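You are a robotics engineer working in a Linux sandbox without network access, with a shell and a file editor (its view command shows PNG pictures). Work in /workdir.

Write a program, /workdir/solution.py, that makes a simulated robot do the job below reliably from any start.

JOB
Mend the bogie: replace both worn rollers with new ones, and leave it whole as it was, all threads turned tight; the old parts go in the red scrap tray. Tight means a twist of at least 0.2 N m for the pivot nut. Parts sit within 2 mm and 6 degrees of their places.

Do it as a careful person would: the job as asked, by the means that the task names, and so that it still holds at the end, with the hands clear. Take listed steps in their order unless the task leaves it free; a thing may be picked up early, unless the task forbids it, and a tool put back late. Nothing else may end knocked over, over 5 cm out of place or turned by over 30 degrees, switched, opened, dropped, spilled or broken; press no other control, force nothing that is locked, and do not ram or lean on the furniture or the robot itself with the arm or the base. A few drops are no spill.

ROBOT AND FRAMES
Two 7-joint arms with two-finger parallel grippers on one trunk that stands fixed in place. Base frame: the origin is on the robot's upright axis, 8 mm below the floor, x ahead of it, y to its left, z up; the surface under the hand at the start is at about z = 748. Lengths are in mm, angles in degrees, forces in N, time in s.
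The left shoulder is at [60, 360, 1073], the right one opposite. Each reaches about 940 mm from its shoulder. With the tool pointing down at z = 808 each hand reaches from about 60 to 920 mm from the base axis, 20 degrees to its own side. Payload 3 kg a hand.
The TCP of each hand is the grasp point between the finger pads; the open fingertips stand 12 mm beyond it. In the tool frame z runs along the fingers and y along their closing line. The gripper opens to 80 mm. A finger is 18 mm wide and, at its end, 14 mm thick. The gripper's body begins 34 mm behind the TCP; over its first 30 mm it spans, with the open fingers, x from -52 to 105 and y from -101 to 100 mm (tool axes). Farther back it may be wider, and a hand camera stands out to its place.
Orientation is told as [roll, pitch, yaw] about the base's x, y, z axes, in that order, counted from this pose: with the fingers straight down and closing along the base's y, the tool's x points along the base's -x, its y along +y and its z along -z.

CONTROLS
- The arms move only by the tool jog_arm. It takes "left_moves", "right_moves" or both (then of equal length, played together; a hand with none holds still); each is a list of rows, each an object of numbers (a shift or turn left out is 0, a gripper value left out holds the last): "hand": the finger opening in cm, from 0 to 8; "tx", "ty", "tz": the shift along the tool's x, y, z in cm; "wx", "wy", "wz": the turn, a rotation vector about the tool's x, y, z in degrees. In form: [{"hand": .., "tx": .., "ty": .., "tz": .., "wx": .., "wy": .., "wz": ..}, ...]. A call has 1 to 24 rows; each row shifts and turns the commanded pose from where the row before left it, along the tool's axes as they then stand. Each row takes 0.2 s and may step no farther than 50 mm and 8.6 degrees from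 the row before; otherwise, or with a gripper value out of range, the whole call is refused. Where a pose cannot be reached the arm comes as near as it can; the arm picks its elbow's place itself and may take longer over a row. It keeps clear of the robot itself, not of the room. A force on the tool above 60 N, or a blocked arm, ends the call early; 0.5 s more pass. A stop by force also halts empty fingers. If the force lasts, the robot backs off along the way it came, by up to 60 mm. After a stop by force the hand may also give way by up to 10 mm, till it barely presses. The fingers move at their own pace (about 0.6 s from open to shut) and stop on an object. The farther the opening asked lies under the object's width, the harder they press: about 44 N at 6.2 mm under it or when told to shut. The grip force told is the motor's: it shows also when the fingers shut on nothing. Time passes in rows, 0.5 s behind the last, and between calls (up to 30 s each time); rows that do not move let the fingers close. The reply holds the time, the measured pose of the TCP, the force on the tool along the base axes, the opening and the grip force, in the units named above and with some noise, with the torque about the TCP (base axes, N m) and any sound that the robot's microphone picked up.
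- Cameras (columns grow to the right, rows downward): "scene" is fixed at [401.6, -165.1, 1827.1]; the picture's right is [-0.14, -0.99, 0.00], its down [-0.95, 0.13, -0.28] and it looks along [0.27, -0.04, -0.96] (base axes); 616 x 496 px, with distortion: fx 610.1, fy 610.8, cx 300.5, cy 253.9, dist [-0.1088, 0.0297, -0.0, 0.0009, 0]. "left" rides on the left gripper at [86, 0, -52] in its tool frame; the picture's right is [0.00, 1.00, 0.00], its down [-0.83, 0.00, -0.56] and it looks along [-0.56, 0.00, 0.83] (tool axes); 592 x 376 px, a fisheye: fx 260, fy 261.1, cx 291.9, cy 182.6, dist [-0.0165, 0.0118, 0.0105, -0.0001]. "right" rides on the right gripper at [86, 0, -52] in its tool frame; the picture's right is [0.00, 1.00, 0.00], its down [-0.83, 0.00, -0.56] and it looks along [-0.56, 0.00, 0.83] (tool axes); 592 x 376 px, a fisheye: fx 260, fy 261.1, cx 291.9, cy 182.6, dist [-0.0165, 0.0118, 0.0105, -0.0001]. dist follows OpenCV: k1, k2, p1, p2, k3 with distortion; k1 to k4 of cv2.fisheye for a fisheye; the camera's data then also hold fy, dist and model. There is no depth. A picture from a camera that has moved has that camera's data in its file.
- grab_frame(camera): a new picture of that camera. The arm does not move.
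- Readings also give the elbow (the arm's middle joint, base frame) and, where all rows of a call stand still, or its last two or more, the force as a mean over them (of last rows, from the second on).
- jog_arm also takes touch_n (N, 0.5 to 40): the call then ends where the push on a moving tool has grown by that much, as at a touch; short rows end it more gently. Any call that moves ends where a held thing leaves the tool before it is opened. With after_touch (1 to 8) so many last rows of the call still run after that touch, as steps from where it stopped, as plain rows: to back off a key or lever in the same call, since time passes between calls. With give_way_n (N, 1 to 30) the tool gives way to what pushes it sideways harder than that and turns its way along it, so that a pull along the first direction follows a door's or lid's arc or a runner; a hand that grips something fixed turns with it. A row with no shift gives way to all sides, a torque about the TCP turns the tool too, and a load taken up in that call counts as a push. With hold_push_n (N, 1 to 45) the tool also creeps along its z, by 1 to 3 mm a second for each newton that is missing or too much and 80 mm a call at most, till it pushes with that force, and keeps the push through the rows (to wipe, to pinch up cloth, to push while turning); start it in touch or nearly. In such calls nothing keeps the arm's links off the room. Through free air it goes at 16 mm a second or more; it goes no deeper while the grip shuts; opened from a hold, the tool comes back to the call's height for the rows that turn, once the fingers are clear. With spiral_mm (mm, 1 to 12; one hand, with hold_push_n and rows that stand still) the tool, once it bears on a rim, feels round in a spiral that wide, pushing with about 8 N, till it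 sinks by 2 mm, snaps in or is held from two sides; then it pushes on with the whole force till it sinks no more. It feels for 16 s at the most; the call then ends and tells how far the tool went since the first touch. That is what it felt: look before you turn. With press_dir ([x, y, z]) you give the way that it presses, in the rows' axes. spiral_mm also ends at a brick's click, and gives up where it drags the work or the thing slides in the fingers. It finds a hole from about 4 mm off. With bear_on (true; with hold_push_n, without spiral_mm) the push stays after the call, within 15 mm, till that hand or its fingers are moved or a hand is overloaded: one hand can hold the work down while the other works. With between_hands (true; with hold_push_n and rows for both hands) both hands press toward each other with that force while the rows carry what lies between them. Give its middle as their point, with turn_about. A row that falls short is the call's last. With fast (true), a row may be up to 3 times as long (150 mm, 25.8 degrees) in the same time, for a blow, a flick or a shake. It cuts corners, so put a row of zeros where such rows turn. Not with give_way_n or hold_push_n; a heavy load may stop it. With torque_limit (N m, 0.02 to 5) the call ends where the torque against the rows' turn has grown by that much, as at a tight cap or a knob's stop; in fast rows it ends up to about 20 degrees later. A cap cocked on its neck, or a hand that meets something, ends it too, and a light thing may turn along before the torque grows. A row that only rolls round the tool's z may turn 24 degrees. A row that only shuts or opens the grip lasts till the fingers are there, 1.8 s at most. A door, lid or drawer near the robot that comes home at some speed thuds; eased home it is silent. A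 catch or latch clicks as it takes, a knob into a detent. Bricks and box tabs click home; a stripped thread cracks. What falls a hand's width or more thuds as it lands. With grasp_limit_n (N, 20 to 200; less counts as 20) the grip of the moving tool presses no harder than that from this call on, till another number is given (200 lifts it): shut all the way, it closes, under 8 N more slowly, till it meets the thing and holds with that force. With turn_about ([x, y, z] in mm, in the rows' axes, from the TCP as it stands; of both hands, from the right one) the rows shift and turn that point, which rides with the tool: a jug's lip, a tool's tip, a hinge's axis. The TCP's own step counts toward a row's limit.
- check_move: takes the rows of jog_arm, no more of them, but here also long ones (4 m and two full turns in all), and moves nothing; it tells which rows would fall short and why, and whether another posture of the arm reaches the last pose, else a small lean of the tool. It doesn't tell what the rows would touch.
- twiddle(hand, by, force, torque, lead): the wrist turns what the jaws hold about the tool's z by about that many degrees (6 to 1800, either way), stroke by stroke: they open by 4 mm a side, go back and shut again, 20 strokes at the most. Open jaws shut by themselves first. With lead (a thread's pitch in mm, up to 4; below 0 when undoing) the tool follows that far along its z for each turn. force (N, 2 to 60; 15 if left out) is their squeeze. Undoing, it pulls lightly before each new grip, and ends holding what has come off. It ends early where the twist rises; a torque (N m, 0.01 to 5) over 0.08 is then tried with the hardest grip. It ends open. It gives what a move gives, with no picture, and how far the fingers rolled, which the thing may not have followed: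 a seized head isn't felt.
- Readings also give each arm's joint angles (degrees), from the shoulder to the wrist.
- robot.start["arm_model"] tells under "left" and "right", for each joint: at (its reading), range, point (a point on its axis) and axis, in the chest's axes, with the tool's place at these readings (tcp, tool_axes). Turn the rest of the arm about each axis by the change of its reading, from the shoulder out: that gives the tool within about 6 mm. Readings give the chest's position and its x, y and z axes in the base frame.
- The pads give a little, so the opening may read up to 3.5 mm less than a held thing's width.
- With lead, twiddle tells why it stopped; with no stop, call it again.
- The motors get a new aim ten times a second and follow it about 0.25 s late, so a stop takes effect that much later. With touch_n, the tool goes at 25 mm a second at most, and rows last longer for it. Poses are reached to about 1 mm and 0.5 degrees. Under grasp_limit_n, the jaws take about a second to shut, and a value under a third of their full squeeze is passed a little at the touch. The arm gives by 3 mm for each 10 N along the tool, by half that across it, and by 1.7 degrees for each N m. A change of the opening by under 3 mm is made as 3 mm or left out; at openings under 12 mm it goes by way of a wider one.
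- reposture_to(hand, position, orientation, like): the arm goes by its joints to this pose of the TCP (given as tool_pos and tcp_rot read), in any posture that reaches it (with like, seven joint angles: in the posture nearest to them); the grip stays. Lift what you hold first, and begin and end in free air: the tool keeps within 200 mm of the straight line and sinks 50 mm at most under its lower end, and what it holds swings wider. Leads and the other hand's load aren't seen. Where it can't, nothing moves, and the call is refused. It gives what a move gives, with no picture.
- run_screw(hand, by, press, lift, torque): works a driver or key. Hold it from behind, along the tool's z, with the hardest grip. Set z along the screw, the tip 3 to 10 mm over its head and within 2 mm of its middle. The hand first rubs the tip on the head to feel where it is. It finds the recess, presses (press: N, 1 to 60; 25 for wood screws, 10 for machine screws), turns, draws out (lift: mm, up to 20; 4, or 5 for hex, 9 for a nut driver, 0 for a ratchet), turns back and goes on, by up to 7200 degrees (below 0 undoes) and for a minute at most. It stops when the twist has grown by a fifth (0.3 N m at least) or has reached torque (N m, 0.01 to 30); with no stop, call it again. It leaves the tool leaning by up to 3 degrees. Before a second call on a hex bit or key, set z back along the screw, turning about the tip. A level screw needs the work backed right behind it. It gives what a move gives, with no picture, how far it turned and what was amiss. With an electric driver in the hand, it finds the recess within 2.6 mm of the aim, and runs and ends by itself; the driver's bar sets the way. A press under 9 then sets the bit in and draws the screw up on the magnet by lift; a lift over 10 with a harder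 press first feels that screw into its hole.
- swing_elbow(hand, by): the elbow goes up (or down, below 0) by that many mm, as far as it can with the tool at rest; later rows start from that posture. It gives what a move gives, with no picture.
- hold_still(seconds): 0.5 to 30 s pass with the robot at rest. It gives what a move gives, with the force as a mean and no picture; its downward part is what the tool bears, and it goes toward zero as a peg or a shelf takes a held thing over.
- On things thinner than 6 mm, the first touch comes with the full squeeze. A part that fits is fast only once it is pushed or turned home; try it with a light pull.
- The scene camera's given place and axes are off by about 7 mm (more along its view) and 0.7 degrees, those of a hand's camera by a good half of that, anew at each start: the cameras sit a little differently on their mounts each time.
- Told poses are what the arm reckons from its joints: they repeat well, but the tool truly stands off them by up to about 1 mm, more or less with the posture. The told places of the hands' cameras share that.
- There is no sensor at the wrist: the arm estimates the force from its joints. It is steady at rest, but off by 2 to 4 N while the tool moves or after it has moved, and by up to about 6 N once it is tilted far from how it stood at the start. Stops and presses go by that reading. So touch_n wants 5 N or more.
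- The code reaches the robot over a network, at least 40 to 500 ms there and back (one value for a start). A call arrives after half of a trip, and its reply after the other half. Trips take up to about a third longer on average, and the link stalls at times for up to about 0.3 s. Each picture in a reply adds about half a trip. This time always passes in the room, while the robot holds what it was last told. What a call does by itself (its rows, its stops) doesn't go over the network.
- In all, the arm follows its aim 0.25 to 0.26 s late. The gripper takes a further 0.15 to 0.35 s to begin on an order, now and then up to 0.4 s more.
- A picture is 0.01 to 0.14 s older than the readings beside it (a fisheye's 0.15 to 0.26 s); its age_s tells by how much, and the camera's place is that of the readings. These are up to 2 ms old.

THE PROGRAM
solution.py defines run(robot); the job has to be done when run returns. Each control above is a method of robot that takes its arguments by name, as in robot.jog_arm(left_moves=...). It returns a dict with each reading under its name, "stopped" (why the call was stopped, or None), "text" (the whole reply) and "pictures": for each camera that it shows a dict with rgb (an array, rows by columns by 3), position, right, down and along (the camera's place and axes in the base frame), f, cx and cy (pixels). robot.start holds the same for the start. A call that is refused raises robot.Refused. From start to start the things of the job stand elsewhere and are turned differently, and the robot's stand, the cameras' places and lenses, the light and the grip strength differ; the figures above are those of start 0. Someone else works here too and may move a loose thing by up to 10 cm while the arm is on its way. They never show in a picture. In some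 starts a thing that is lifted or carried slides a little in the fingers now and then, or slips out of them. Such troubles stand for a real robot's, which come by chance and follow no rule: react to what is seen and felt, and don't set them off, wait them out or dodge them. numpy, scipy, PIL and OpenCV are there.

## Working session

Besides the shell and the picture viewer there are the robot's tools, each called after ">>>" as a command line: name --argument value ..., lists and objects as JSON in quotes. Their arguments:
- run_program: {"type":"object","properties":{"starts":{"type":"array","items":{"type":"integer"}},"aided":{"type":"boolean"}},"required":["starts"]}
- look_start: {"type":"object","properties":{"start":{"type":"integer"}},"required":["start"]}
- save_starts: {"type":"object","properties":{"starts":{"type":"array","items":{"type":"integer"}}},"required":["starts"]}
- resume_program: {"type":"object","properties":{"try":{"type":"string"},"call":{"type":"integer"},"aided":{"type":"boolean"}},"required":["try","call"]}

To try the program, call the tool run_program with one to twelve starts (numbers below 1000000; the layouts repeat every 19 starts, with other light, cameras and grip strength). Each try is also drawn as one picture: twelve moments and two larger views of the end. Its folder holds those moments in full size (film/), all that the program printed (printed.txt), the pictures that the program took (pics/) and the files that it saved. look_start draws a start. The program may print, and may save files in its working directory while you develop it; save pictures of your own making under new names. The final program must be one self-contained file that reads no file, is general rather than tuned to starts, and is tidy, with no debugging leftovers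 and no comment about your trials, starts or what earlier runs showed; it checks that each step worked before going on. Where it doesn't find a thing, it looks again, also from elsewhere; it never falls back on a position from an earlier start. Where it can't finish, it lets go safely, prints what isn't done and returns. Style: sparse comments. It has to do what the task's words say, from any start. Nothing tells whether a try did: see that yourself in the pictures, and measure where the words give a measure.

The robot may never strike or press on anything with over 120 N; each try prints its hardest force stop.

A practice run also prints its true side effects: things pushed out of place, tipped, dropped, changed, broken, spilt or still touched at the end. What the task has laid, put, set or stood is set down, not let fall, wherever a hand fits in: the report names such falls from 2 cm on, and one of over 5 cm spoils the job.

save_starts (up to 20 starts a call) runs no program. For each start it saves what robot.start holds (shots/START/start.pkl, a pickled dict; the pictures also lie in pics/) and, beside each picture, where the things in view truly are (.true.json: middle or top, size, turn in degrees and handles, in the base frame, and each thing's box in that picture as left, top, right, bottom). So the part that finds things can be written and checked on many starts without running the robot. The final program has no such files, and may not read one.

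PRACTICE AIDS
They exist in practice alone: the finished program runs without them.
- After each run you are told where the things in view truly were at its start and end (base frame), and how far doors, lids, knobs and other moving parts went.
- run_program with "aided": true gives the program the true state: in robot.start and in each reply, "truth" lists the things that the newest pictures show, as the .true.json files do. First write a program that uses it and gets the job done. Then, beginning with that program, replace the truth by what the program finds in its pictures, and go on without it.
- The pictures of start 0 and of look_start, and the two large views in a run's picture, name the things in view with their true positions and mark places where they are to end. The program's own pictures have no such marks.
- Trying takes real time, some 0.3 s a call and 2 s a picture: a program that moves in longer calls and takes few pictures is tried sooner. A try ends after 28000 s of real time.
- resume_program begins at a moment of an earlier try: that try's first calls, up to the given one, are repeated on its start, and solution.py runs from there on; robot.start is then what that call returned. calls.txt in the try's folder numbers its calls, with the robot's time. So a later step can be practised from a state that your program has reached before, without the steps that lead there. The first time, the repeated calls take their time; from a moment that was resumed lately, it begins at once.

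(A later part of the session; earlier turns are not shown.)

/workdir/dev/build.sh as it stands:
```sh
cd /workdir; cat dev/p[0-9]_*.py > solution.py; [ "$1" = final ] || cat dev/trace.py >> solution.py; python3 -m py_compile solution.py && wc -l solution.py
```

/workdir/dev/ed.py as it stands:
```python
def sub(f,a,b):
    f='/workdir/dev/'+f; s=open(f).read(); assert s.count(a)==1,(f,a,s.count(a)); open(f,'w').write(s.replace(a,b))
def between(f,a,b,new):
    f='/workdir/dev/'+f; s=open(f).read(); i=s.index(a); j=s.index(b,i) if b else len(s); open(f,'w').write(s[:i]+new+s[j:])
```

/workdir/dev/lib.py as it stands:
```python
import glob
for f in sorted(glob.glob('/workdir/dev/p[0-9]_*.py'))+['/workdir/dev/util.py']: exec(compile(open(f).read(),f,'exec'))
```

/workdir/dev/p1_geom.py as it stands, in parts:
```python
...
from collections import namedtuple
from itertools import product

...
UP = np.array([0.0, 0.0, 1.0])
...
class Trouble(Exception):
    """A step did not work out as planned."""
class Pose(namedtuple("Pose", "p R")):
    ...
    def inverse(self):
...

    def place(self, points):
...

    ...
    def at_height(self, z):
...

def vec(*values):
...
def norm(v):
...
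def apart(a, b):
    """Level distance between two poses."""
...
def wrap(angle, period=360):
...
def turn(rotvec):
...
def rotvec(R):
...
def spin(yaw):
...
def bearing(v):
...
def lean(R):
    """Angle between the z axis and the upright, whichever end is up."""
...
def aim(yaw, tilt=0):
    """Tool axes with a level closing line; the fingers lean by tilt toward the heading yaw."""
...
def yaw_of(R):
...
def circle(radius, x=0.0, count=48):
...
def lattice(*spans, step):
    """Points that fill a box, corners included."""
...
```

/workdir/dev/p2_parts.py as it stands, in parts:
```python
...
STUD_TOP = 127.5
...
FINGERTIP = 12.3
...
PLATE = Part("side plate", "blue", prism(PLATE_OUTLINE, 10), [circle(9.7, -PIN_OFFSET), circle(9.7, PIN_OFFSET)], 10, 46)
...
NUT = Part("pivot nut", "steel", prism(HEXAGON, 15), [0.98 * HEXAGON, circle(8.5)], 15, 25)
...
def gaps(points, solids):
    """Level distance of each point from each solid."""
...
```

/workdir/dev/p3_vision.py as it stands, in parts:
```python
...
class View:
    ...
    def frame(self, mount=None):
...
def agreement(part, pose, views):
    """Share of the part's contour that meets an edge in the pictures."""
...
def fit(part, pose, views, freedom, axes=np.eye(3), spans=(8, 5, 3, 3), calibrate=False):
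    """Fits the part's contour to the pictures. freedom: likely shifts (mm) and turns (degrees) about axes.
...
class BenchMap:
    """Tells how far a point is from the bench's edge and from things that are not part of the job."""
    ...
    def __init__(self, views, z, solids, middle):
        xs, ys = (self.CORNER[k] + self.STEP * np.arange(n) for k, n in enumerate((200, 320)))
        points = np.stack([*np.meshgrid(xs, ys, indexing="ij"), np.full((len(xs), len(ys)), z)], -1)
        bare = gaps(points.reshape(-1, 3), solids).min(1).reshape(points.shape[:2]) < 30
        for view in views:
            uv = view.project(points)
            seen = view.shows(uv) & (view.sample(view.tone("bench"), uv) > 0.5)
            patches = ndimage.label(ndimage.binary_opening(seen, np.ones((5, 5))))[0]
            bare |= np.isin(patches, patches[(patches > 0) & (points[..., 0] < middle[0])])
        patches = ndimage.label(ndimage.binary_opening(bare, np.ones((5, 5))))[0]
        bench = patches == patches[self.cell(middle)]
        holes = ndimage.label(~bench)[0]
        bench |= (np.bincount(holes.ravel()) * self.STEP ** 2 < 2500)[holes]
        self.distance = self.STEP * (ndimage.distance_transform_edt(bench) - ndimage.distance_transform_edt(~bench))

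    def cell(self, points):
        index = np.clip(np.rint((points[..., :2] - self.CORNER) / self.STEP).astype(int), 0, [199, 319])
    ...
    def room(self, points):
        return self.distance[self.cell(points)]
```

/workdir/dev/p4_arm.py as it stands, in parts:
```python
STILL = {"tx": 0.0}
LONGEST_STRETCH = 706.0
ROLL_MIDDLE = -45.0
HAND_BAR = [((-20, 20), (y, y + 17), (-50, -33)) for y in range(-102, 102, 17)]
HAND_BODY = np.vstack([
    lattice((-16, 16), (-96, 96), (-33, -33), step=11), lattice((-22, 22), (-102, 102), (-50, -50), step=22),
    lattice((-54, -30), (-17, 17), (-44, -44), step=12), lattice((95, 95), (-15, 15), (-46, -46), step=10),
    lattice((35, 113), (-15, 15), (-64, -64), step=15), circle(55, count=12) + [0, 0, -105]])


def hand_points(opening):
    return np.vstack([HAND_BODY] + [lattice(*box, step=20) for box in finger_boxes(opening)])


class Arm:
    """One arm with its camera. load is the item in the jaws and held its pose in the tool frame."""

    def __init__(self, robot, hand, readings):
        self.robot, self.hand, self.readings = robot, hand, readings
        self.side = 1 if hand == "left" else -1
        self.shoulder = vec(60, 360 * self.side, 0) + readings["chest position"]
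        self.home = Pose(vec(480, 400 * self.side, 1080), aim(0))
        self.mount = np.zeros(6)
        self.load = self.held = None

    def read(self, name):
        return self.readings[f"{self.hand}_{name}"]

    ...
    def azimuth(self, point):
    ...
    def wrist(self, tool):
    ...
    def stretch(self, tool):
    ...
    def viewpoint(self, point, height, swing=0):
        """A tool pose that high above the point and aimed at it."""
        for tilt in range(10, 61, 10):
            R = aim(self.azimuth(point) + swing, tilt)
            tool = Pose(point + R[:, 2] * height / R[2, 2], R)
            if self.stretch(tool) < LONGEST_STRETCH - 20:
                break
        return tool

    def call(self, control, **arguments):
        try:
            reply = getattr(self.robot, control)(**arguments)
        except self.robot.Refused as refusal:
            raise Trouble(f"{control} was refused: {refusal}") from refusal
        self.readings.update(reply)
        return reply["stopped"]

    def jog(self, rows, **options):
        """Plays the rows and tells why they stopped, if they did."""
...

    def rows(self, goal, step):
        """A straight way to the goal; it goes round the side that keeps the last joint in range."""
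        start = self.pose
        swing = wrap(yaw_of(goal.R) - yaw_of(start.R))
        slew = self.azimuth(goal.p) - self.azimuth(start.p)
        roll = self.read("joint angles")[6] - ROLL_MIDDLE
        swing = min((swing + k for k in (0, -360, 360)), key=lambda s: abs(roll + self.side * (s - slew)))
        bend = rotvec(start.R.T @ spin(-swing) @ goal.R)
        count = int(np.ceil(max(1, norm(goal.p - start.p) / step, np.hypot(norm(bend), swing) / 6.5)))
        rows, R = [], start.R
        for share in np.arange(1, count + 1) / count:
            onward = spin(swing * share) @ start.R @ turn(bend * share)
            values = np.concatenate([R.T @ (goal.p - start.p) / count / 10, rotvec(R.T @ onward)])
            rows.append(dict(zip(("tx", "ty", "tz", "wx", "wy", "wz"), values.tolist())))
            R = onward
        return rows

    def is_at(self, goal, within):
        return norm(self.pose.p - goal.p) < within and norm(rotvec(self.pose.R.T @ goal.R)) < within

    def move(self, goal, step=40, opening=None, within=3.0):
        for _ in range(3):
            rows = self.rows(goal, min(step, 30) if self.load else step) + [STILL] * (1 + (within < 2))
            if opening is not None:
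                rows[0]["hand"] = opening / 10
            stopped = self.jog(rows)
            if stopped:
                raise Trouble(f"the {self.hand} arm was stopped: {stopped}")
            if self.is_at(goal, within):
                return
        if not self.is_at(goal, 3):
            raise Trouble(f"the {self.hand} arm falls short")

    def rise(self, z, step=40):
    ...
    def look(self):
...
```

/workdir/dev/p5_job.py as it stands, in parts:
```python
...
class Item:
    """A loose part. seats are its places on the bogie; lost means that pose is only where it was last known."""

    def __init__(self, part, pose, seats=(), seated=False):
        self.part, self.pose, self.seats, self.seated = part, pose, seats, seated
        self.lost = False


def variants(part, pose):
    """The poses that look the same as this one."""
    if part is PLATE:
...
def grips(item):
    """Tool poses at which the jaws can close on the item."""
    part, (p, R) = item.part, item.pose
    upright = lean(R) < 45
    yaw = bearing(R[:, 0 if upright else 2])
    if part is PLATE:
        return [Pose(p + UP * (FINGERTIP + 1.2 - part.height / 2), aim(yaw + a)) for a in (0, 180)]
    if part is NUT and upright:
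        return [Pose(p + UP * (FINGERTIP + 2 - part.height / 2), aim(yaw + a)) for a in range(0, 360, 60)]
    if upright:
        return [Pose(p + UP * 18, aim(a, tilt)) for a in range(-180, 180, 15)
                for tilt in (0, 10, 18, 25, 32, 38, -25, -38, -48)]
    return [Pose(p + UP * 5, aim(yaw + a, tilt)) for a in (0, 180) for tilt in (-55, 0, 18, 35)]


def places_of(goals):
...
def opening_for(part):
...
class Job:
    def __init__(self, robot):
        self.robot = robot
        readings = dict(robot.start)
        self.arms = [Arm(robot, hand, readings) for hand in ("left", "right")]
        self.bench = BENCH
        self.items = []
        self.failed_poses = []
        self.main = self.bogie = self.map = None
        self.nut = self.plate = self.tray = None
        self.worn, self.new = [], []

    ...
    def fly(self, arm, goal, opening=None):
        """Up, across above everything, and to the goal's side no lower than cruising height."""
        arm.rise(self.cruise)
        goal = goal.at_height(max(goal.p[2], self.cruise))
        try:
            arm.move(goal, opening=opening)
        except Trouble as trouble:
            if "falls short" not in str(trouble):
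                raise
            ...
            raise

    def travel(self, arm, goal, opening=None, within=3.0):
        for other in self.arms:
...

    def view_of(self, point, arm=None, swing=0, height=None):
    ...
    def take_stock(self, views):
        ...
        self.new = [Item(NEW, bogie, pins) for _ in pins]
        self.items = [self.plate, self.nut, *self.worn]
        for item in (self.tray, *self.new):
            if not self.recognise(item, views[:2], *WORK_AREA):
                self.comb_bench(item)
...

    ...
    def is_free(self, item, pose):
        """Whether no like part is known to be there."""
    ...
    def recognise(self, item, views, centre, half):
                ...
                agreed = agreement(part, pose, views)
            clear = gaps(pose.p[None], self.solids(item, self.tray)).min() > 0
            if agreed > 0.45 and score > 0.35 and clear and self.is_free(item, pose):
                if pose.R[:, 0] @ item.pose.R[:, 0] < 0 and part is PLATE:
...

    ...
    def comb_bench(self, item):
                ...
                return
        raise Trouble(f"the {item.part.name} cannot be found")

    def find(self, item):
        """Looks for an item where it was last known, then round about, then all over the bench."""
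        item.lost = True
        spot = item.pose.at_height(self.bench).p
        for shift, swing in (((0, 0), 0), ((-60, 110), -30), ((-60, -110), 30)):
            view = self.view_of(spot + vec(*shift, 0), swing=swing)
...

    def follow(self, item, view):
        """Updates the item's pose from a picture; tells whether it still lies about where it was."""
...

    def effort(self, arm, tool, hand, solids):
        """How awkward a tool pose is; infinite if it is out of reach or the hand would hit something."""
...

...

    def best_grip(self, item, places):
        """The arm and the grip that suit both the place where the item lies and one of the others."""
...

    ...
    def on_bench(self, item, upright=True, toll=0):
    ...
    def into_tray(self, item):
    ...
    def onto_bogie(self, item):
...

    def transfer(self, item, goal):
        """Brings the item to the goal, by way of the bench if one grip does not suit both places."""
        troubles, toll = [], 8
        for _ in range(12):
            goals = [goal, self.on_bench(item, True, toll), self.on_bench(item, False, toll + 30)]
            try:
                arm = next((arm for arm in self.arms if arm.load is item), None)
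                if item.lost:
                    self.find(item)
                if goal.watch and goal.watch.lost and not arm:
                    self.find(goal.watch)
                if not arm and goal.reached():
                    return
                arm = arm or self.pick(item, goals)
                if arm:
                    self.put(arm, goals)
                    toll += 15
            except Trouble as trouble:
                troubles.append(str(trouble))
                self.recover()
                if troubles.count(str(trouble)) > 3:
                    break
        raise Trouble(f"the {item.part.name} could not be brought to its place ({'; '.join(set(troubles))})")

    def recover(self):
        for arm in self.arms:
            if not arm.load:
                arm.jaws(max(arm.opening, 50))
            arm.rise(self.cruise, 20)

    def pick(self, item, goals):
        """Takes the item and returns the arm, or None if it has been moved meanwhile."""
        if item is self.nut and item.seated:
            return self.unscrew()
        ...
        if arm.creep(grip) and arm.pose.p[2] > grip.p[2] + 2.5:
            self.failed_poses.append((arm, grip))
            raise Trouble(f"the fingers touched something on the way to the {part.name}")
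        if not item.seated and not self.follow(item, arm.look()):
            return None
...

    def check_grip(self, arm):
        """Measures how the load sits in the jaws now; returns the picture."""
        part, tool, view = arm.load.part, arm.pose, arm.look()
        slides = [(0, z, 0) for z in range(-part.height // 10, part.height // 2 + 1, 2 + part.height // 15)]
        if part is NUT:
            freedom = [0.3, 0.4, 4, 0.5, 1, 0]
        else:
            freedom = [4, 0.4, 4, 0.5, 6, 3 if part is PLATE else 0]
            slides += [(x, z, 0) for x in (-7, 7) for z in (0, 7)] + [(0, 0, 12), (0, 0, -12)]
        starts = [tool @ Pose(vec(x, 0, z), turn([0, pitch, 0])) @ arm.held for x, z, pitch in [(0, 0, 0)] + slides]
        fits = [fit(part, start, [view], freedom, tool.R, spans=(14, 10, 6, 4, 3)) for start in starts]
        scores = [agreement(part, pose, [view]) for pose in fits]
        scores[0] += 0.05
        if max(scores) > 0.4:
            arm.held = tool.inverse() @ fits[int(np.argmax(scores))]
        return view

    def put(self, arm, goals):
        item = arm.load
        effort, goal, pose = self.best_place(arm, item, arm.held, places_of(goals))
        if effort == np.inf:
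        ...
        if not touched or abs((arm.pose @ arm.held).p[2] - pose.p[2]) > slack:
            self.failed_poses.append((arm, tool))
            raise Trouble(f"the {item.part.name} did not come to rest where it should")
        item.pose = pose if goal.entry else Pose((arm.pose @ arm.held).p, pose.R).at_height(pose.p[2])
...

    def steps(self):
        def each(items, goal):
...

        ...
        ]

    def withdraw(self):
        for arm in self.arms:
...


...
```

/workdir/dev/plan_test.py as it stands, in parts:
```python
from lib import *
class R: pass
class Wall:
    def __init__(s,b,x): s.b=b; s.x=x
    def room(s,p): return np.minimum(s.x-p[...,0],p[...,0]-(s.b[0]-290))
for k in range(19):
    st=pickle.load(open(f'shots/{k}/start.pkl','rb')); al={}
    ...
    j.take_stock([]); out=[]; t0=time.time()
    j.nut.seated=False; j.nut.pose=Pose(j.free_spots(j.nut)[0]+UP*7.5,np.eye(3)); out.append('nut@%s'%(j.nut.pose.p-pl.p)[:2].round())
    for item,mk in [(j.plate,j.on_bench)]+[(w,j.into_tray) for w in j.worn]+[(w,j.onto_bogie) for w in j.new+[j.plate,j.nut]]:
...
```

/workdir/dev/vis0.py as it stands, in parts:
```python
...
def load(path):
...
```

```bash
cd /workdir; mkdir -p dev/bak1; cp dev/p[0-9]_*.py dev/trace.py dev/bak1/; cd dev; cat > /tmp/e1.py <<'EOF'
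import sys; sys.path.insert(0,'/workdir/dev')
from ed import *
# ---- arm
between('p4_arm.py','STILL = {','def hand_points','''STILL = {"tx": 0.0}
SHORTEST_STRETCH, LONGEST_STRETCH = 290.0, 710.0
ROLL_MIDDLE = -45.0
EASY_POSTURE = vec(0, -22, 0, 141, 0, 62, 0)
HAND_BAR = [((-20, 20), (y, y + 17), (-50, -33)) for y in range(-102, 102, 17)]
HAND_BODY = np.vstack([
    lattice((-16, 16), (-96, 96), (-33, -33), step=11), lattice((-24, 24), (-104, 104), (-98, -50), step=16),
    lattice((-54, -30), (-17, 17), (-44, -44), step=12), lattice((95, 95), (-15, 15), (-46, -46), step=10),
    lattice((35, 113), (-15, 15), (-64, -64), step=15), lattice((-26, 26), (-100, -48), (-160, -110), step=18),
    *(circle(50, count=20) - UP * z for z in range(96, 161, 16))])
WRIST_UNDERSIDE = np.vstack([circle(r, count=r // 3) for r in (12, 31, 50)]) - UP * 65


''')
sub('p4_arm.py','''    """One arm with its camera. load is the item in the jaws and held its pose in the tool frame."""''',
'''    """One arm with its camera.

    load is the item in the jaws and held its pose in the tool frame; mishaps are tool poses that gave trouble.
    """''')
sub('p4_arm.py','''        self.load = self.held = None

    def read''','''        self.load = self.held = None
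        self.mishaps = []

    def read''')
between('p4_arm.py','        for tilt in range(10, 61, 10):','    def call(','''        axes = [aim(self.azimuth(point) + swing, tilt) for tilt in (10, 20, 30, 40, 50, 60, 0, -10, -20)]
        tools = [Pose(point + R[:, 2] * height / R[2, 2], R) for R in axes]
        middle, spread = (SHORTEST_STRETCH + LONGEST_STRETCH) / 2, (LONGEST_STRETCH - SHORTEST_STRETCH) / 2
        return min(tools, key=lambda tool: max(abs(self.stretch(tool) - middle), spread - 24))

    def mishap(self, pose, what):
        self.mishaps.append(pose)
        return Trouble(what)

''')
between('p4_arm.py','    def rows(self, goal, step):','    def is_at(','''    def way(self, goal, count):
        """Poses from here to the goal, by a way that stays within reach and keeps the last joint in range."""
        start = self.pose
        swing = wrap(yaw_of(goal.R) - yaw_of(start.R))
        slew = self.azimuth(goal.p) - self.azimuth(start.p)
        roll = self.read("joint angles")[6] - ROLL_MIDDLE
        swing = min((swing + k for k in (0, -360, 360)), key=lambda s: abs(roll + self.side * (s - slew)))
        bend = rotvec(start.R.T @ spin(-swing) @ goal.R)
        limit = max(self.stretch(start), self.stretch(goal), LONGEST_STRETCH - 20) + 1
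        poses = []
        for share in np.linspace(0, 1, count + 1):
            pose = Pose(start.p + (goal.p - start.p) * share, spin(swing * share) @ start.R @ turn(bend * share))
            inward = -spin(self.azimuth(pose.p))[:, 0]
            poses.append(Pose(pose.p + inward * max(0, self.stretch(pose) - limit), pose.R))
        return poses

    def rows(self, goal, step):
        count = 1
        while True:
            poses = self.way(goal, count)
            moves = [a.inverse() @ b for a, b in zip(poses, poses[1:])]
            excess = max(max(norm(move.p) / step, norm(rotvec(move.R)) / 6.5) for move in moves)
            if excess <= 1:
                return [dict(zip(("tx", "ty", "tz", "wx", "wy", "wz"), [*(move.p / 10).tolist(), *rotvec(move.R).tolist()]))
                        for move in moves]
            count = int(np.ceil(count * excess))

''')
sub('p4_arm.py','''                raise Trouble(f"the {self.hand} arm was stopped: {stopped}")''','''                raise self.mishap(goal, f"the {self.hand} arm was stopped: {stopped}")''')
sub('p4_arm.py','''            raise Trouble(f"the {self.hand} arm falls short")
''','''            raise self.mishap(goal, f"the {self.hand} arm falls short")

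    def is_twisted(self):
        return np.abs(self.read("joint angles") - EASY_POSTURE)[[0, 2, 4]].max() > 95

    def untwist(self):
        self.jog(self.rows(self.home, 30))
        self.call("reposture_to", hand=self.hand, position=self.home.p.tolist(), orientation=[0, 0, 0],
                  like=EASY_POSTURE.tolist())
''')
# ---- map
sub('p3_vision.py','''ndimage.distance_transform_edt(~bench))
''','''ndimage.distance_transform_edt(~bench))
        self.outline = cv2.convexHull(points[bench][:, :2].astype(np.float32))
''')
sub('p3_vision.py','''        return self.distance[self.cell(points)]
''','''        return self.distance[self.cell(points)]

    def holds(self, point):
        return cv2.pointPolygonTest(self.outline, tuple(point[:2].tolist()), False) > 0
''')
# ---- job
sub('p5_job.py','for tilt in (0, 10, 18, 25, 32, 38, -25, -38, -48)]','for tilt in (0, 10, 18, 24, 28, 33, 38, -24, -28, -33, -38, -44, -50)]')
sub('p5_job.py','''        self.failed_poses = []
''','')
sub('p5_job.py','''    """A loose part. seats are its places on the bogie; lost means that pose is only where it was last known."""''',
'''    """A loose part. seats are its places on the bogie; lost means that pose is only where it was last known."""''')
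sub('p5_job.py','''        self.lost = False


def variants''','''        self.lost = False
        self.missed_at = []


def variants''')
between('p5_job.py','        goal = goal.at_height(max(goal.p[2], self.cruise))','    def travel(','''        arm.move(goal.at_height(max(goal.p[2], self.cruise)), opening=opening)

''')
sub('p5_job.py','''        self.items = [self.plate, self.nut, *self.worn]
''','''        self.items = [self.plate, self.nut, *self.worn]
        self.map = BenchMap(views, self.bench, self.solids(), bogie.p)
''')
sub('p5_job.py','''            clear = gaps(pose.p[None], self.solids(item, self.tray)).min() > 0
            if agreed > 0.45 and score > 0.35 and clear and self.is_free(item, pose):''','''            clear = self.map.holds(pose.p) and gaps(pose.p[None], self.solids(item, self.tray)).min() > 0
            mirage = sum(apart(pose, place) < 15 for place in item.missed_at) > 1
            if agreed > 0.45 and score > 0.35 and clear and not mirage and self.is_free(item, pose):''')
sub('p5_job.py','''                return
        raise Trouble(f"the {item.part.name} cannot be found")''','''                return
        item.missed_at.clear()
        raise Trouble(f"the {item.part.name} cannot be found")''')
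sub('p5_job.py','''            item.lost = True
            raise Trouble(f"the {item.part.name} is no longer where it was")''','''            item.lost = True
            item.missed_at.append(before)
            raise Trouble(f"the {item.part.name} is no longer where it was")''')
between('p5_job.py','    def effort(self','    def best_grip(','''    def effort(self, arm, tool, hand, solids, slack=0):
        """How awkward a tool pose is; infinite if it is out of reach or the hand would hit something."""
        stretches = arm.stretch(tool), arm.stretch(tool.at_height(self.cruise))
        if max(stretches) > LONGEST_STRETCH + slack or min(stretches) < SHORTEST_STRETCH - 5 * slack:
            return np.inf
        if abs(arm.roll(tool)) > 145 + slack or tool.R[2, 2] > -0.5:
            return np.inf
        points = np.vstack([tool.place(hand), arm.wrist(tool) + WRIST_UNDERSIDE])
        low = points[points[:, 2] < max(points[:, 2].min(), self.bench + STUD_TOP) + 20]
        clearance = np.maximum(gaps(low, solids), 4 * (low[:, 2:] - np.array(solids)[:, -1])).min(0)
        if clearance.min() < 3 - slack or low[:, 2].min() < self.bench + 0.5 - slack:
            return np.inf
        room = np.min(self.map.room(points) + 0.25 * (points[:, 2] - self.bench))
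        mishaps = sum(apart(pose, tool) < 30 and norm(rotvec(pose.R.T @ tool.R)) < 20 for pose in arm.mishaps)
        return (lean(tool.R) / 12 + max(0, max(stretches) - 660) / 15 + ((arm.roll(tool) - 25) / 90) ** 2
                + np.sum(np.maximum(0, 22 - clearance) ** 2) / 60 + max(0, 20 - room) / 6 + 10 * mishaps)

    def best_place(self, arm, item, held, places, slack=0):
        """The least effort, with its goal and pose, among (goal, pose) pairs."""
        hand, solids, to_tool = hand_points(opening_for(item.part)), self.solids(item), held.inverse()
        options = [(goal.toll + self.effort(arm, pose @ to_tool, hand, solids, slack), goal, pose) for goal, pose in places]
        return min(options, key=lambda option: option[0], default=(np.inf, None, None))

''')
sub('p5_job.py','''            arm.rise(self.cruise, 20)

''','''            arm.rise(self.cruise, 20)
            if arm.is_twisted():
                arm.untwist()

''')
sub('p5_job.py','''            self.failed_poses.append((arm, grip))
            raise Trouble(f"the fingers touched something on the way to the {part.name}")
        if not item.seated and not self.follow(item, arm.look()):''','''            raise arm.mishap(grip, f"the fingers touched something on the way to the {part.name}")
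        if not item.seated and part is not NUT and not self.follow(item, arm.look()):''')
between('p5_job.py','    def check_grip(self','    def put(','''    def check_grip(self, arm):
        """Measures how far the load has slid in the jaws; returns the picture."""
        part, tool, view = arm.load.part, arm.pose, arm.look()
        twist = float(part is PLATE)
        slides = [(0, z, 0) for z in range(-part.height // 10, part.height // 2 + 1, 2 + part.height // 15)]
        stages = [(slides, [0.3 if part is NUT else 0.7, 0.3, 4, 0.1, 0.1, twist], 0.38)]
        if part is not NUT:
            stages.append((list(product((-9, 0, 9), (0, 9), (-12, 0, 12))), [4, 0.4, 4, 0.5, 6, 3 * twist], 0.55))
        for offsets, freedom, enough in stages:
            starts = [tool @ Pose(vec(x, 0, z), turn([0, pitch, 0])) @ arm.held for x, z, pitch in [(0, 0, 0)] + offsets]
            fits = [fit(part, start, [view], freedom, tool.R, spans=(14, 10, 6, 4, 3)) for start in starts]
            scores = [agreement(part, pose, [view]) for pose in fits]
            scores[0] += 0.05
            if max(scores) > enough:
                arm.held = tool.inverse() @ fits[int(np.argmax(scores))]
                break
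        return view

''')
sub('p5_job.py','self.best_place(arm, item, arm.held, places_of(goals))','self.best_place(arm, item, arm.held, places_of(goals), slack=3)')
sub('p5_job.py','''            self.failed_poses.append((arm, tool))
            raise Trouble(f"the {item.part.name} did not come to rest where it should")''','''            raise arm.mishap(tool, f"the {item.part.name} did not come to rest where it should")''')
EOF
python3 /tmp/e1.py; cd /workdir; sed -i 's/def room(s,p): return/def holds(s,p): return True\n    def room(s,p): return/' dev/plan_test.py; time python3 dev/plan_test.py
```

```text
0 nut@[-160.    0.] | side:r t0 y83>60 (0,0) | worn:r t0 y-75>0 (1,1) | worn:r t0 y60>30 (0,1) | new :r t10 y15>59 (4,1) | new :r t0 y15>67 (0,0) | side:r t0 y60>83 (0,0) | pivo:r t0 y60>23 (0,0) 0.7s
1 nut@[-140.  -60.] | side:l t0 y-85>-60 (0,0) | worn:r t24 y60>75 (2,3) | worn:l t24 y-60>-60 (2,4) | new :l t10 y-30>-49 (1,1) | new :l t0 y-30>-66 (0,2) | side:l t0 y-60>-85 (0,0) | pivo:l t0 y0>-25 (0,0) 1.2s
2 nut@[-140.   40.] | side:r t0 y84>60 (3,0) | worn:r t10 y60>-60 (1,2) | worn:r t10 y60>60 (4,1) | new :l t10 y-15>-70 (1,3) | new :r t10 y45>60 (4,1) | side:r t0 y60>84 (0,3) | pivo:r t0 y60>24 (0,3) 1.5s
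3 nut@[-40. 160.] | side:l t0 y-84>-60 (2,0) | worn:r t24 y60>60 (3,3) | worn:l* t10 y-60>-36 (1,9) | worn:r t0 y60>36 (0,3) | new :l t10 y-60>-54 (1,1) | new :l t10 y-15>-70 (1,4) | side:l t0 y-60>-84 (0,2) | pivo:l t0 y-60>-24 (0,2) 2.0s
4 nut@[-140.   40.] | side:r t0 y84>30 (0,0) | worn:r t10 y60>60 (1,1) | worn:r t0 y75>30 (0,1) | new :l t10 y-15>-64 (1,3) | new :r t0 y75>-71 (0,2) | side:r t0 y30>84 (0,0) | pivo:r t0 y0>24 (0,0) 0.8s
5 nut@[-160.    0.] | side:r t0 y87>60 (2,0) | worn:r t10 y60>60 (1,1) | worn:r t10 y75>-60 (4,2) | new :l t10 y-15>-64 (2,2) | new :l* t0 y-30>-50 (0,8) | new :l t10 y-30>-63 (1,6) | side:r t0 y60>87 (0,2) | pivo:r t0 y60>27 (0,2) 1.7s
6 nut@[-140.  -60.] | side:l t0 y-86>-60 (1,0) | worn:r t10 y60>60 (1,1) | worn:r t10 y60>75 (6,2) | new :l t0 y-30>75 (0,2) | new :l t0 y-30>-76 (0,2) | side:l t0 y-60>-86 (0,1) | pivo:l t0 y0>-26 (0,1) 1.1s
7 nut@[-160.    0.] | side:l t0 y-87>-30 (1,0) | worn:r t10 y60>60 (3,1) | worn:l* t0 y75>-48 (2,8) | worn:r t0 y60>33 (1,1) | new :l t10 y-15>-55 (2,1) | new :l t0 y-15>-72 (0,3) | side:l t0 y-30>-87 (0,1) | pivo:l t0 y-60>-27 (0,1) 1.6s
8 nut@[-160.  -40.] | side:r t0 y87>30 (1,0) | worn:r t10 y60>60 (1,1) | worn:r t0 y75>30 (2,1) | new :l t24 y-30>-64 (2,4) | new :r t0 y45>-65 (0,2) | side:r t0 y30>87 (0,1) | pivo:r t0 y60>27 (0,1) 1.1s
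9 nut@[-160.  -20.] | side:r t0 y90>30 (1,0) | worn:r t10 y60>60 (1,1) | worn:r t0 y75>30 (2,1) | new :l t24 y-15>-61 (3,4) | new :r t0 y30>-73 (0,1) | side:r t0 y30>90 (0,1) | pivo:r t0 y60>30 (0,1) 0.9s
10 nut@[-160.  120.] | side:r t0 y84>30 (3,1) | worn:r t10 y60>-60 (1,2) | worn:r t10 y60>60 (4,1) | new :r t24 y45>53 (4,2) | new :r t10 y45>65 (1,4) | side:r t0 y30>84 (1,3) | pivo:r t0 y60>24 (0,3) 1.8s
11 nut@[-160.    0.] | side:r t0 y86>60 (0,0) | worn:r t10 y60>60 (1,1) | worn:r t0 y75>30 (1,1) | new :l t10 y-30>-54 (1,4) | new :r t0 y15>-73 (0,2) | side:r t0 y60>86 (0,0) | pivo:r t0 y60>26 (0,0) 1.3s
12 nut@[-160.    0.] | side:r t0 y93>60 (2,0) | worn:r t10 y60>60 (1,1) | worn:r t0 y75>45 (3,1) | new :l t10 y-45>-61 (1,2) | new :l* t0 y-15>-39 (0,8) | new :r t24 y60>63 (4,2) | side:r t0 y60>93 (0,2) | pivo:r t0 y60>33 (0,2) 1.6s
13 nut@[-140.   40.] | side:r t0 y83>30 (0,0) | worn:r t10 y60>60 (1,1) | worn:r t0 y75>30 (2,1) | FAIL new roller | new :l t24 y-30>-59 (2,4) | side:r t0 y30>83 (0,0) | pivo:r t0 y0>23 (0,1) 1.5s
14 nut@[-160.  -40.] | side:r t0 y86>60 (0,0) | worn:r t0 y-75>15 (2,1) | worn:r t0 y75>30 (2,1) | new :l t24 y0>-68 (5,3) | new :r t0 y45>-79 (0,2) | side:r t0 y60>86 (0,0) | pivo:r t0 y60>26 (0,0) 0.9s
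15 nut@[-160.    0.] | side:r t0 y89>30 (2,0) | worn:r t10 y60>60 (1,1) | worn:r t0 y75>30 (3,1) | new :l t24 y-45>-54 (2,3) | new :r t10 y45>54 (3,1) | side:r t0 y30>89 (0,2) | pivo:r t0 y60>29 (0,2) 1.2s
16 nut@[-140.   60.] | side:r t0 y85>60 (1,0) | worn:r t0 y-75>15 (1,1) | worn:r t0 y75>30 (2,1) | new :r t24 y45>63 (5,2) | new :l t28 y-30>-66 (2,6) | side:r t0 y60>85 (0,1) | pivo:r t0 y0>25 (0,1) 1.0s
17 nut@[-160.    0.] | side:r t0 y89>60 (2,0) | worn:r t10 y60>60 (1,1) | worn:r t0 y75>30 (3,1) | new :l t24 y-15>-71 (5,2) | new :l t10 y-30>-75 (1,4) | side:r t0 y60>89 (0,2) | pivo:r t0 y60>29 (0,2) 1.2s
18 nut@[-140.   60.] | side:r t0 y85>30 (0,0) | worn:r t0 y-75>15 (1,1) | worn:r t0 y75>30 (0,1) | new :r t33 y15>58 (6,4) | new :r t0 y45>70 (2,0) | side:r t0 y30>85 (0,0) | pivo:r t0 y0>25 (0,0) 1.0s
real	0m24.682s
user	0m24.598s
sys	0m0.106s
```

```bash
cd /workdir; cat > dev/t.py <<'EOF'
exec(open('dev/plan_test.py').read().replace('for k in range(19):','for k in [13]:').split("    j.nut.seated=False")[0].replace('from lib','import sys; sys.path.insert(0,"dev")\nfrom lib'))
j.items=[j.tray,*j.new]
item=j.new[0]; print(item.pose.p,j.bogie.p,j.bench)
hand=hand_points(80); solids=j.solids(item); out=[]
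for arm in j.arms:
  for dz in (18,23,28):
    for a in range(-180,180,5):
        for tilt in range(-56,57,2):
            tool=Pose(item.pose.p+UP*dz,aim(a,tilt))
            st=arm.stretch(tool),arm.stretch(tool.at_height(j.cruise))
            if max(st)>716 or abs(arm.roll(tool))>150: continue
            points=np.vstack([tool.place(hand), arm.wrist(tool) + WRIST_UNDERSIDE])
            cl=np.maximum(gaps(points, solids), 4 * (points[:, 2:] - np.array(solids)[:, -1]))
            if cl.min()>0: out.append((cl.min(),arm.hand,dz,a,tilt,round(st[0]),round(st[1]),round(arm.roll(tool)),np.unravel_index(cl.argmin(),cl.shape)[1]))
for dz in (18,23,28):
    o=[x for x in out if x[2]==dz]
    print(dz,len(o))
    for x in sorted(o,key=lambda x:-min(x[0],(719-max(x[5:7]))*1.5))[:8]: print('  ',x)
EOF
python3 dev/t.py
```

```text
[866. -32. 765.] [ 768. -119.  735.] 735.0
18 41
   (np.float64(9.133480689716638), 'right', 18, 175, -32, 712, 696, -108, np.int64(1))
   (np.float64(7.956089150160484), 'right', 18, 175, -34, 710, 692, -108, np.int64(2))
   (np.float64(7.652055615729751), 'right', 18, -180, -30, 713, 697, -113, np.int64(1))
   (np.float64(7.652055615729751), 'right', 18, -175, -30, 711, 694, -118, np.int64(1))
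   (np.float64(7.652055615729751), 'right', 18, 0, 30, 713, 697, 67, np.int64(1))
   (np.float64(8.723214481361534), 'right', 18, -175, -28, 714, 699, -118, np.int64(1))
   (np.float64(7.199223894006302), 'right', 18, 5, 30, 711, 694, 62, np.int64(1))
   (np.float64(7.1773282553192495), 'right', 18, 5, 28, 714, 699, 62, np.int64(1))
23 57
   (np.float64(14.925840125701583), 'right', 23, -180, -32, 709, 693, -113, np.int64(1))
   (np.float64(14.671529284164535), 'right', 23, 0, 32, 709, 693, 67, np.int64(3))
   (np.float64(13.448103423709199), 'right', 23, -175, -30, 710, 694, -118, np.int64(1))
   (np.float64(13.448103423709199), 'right', 23, -170, -30, 708, 692, -123, np.int64(1))
   (np.float64(12.49518226138256), 'right', 23, -165, -28, 711, 696, -128, np.int64(2))
   (np.float64(10.710374532752212), 'right', 23, -150, -28, 711, 696, -143, np.int64(2))
   (np.float64(15.090505247961545), 'right', 23, -180, -30, 712, 697, -113, np.int64(1))
   (np.float64(15.502950535197616), 'right', 23, -170, -28, 712, 697, -123, np.int64(2))
28 79
   (np.float64(20.718154475900043), 'right', 28, -175, -32, 705, 690, -118, np.int64(1))
   (np.float64(18.64048662129575), 'right', 28, -170, -30, 707, 692, -123, np.int64(2))
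   (np.float64(16.734194539144173), 'right', 28, -180, -32, 708, 693, -113, np.int64(2))
   (np.float64(16.167441607639358), 'right', 28, -165, -30, 706, 691, -128, np.int64(2))
   (np.float64(15.773638528677608), 'right', 28, 0, 32, 708, 693, 67, np.int64(1))
   (np.float64(15.666616077426625), 'right', 28, -170, -32, 704, 688, -123, np.int64(1))
   (np.float64(15.666616077426625), 'right', 28, -165, -32, 703, 687, -128, np.int64(1))
   (np.float64(15.666616077426625), 'right', 28, -160, -32, 702, 686, -133, np.int64(1))
```

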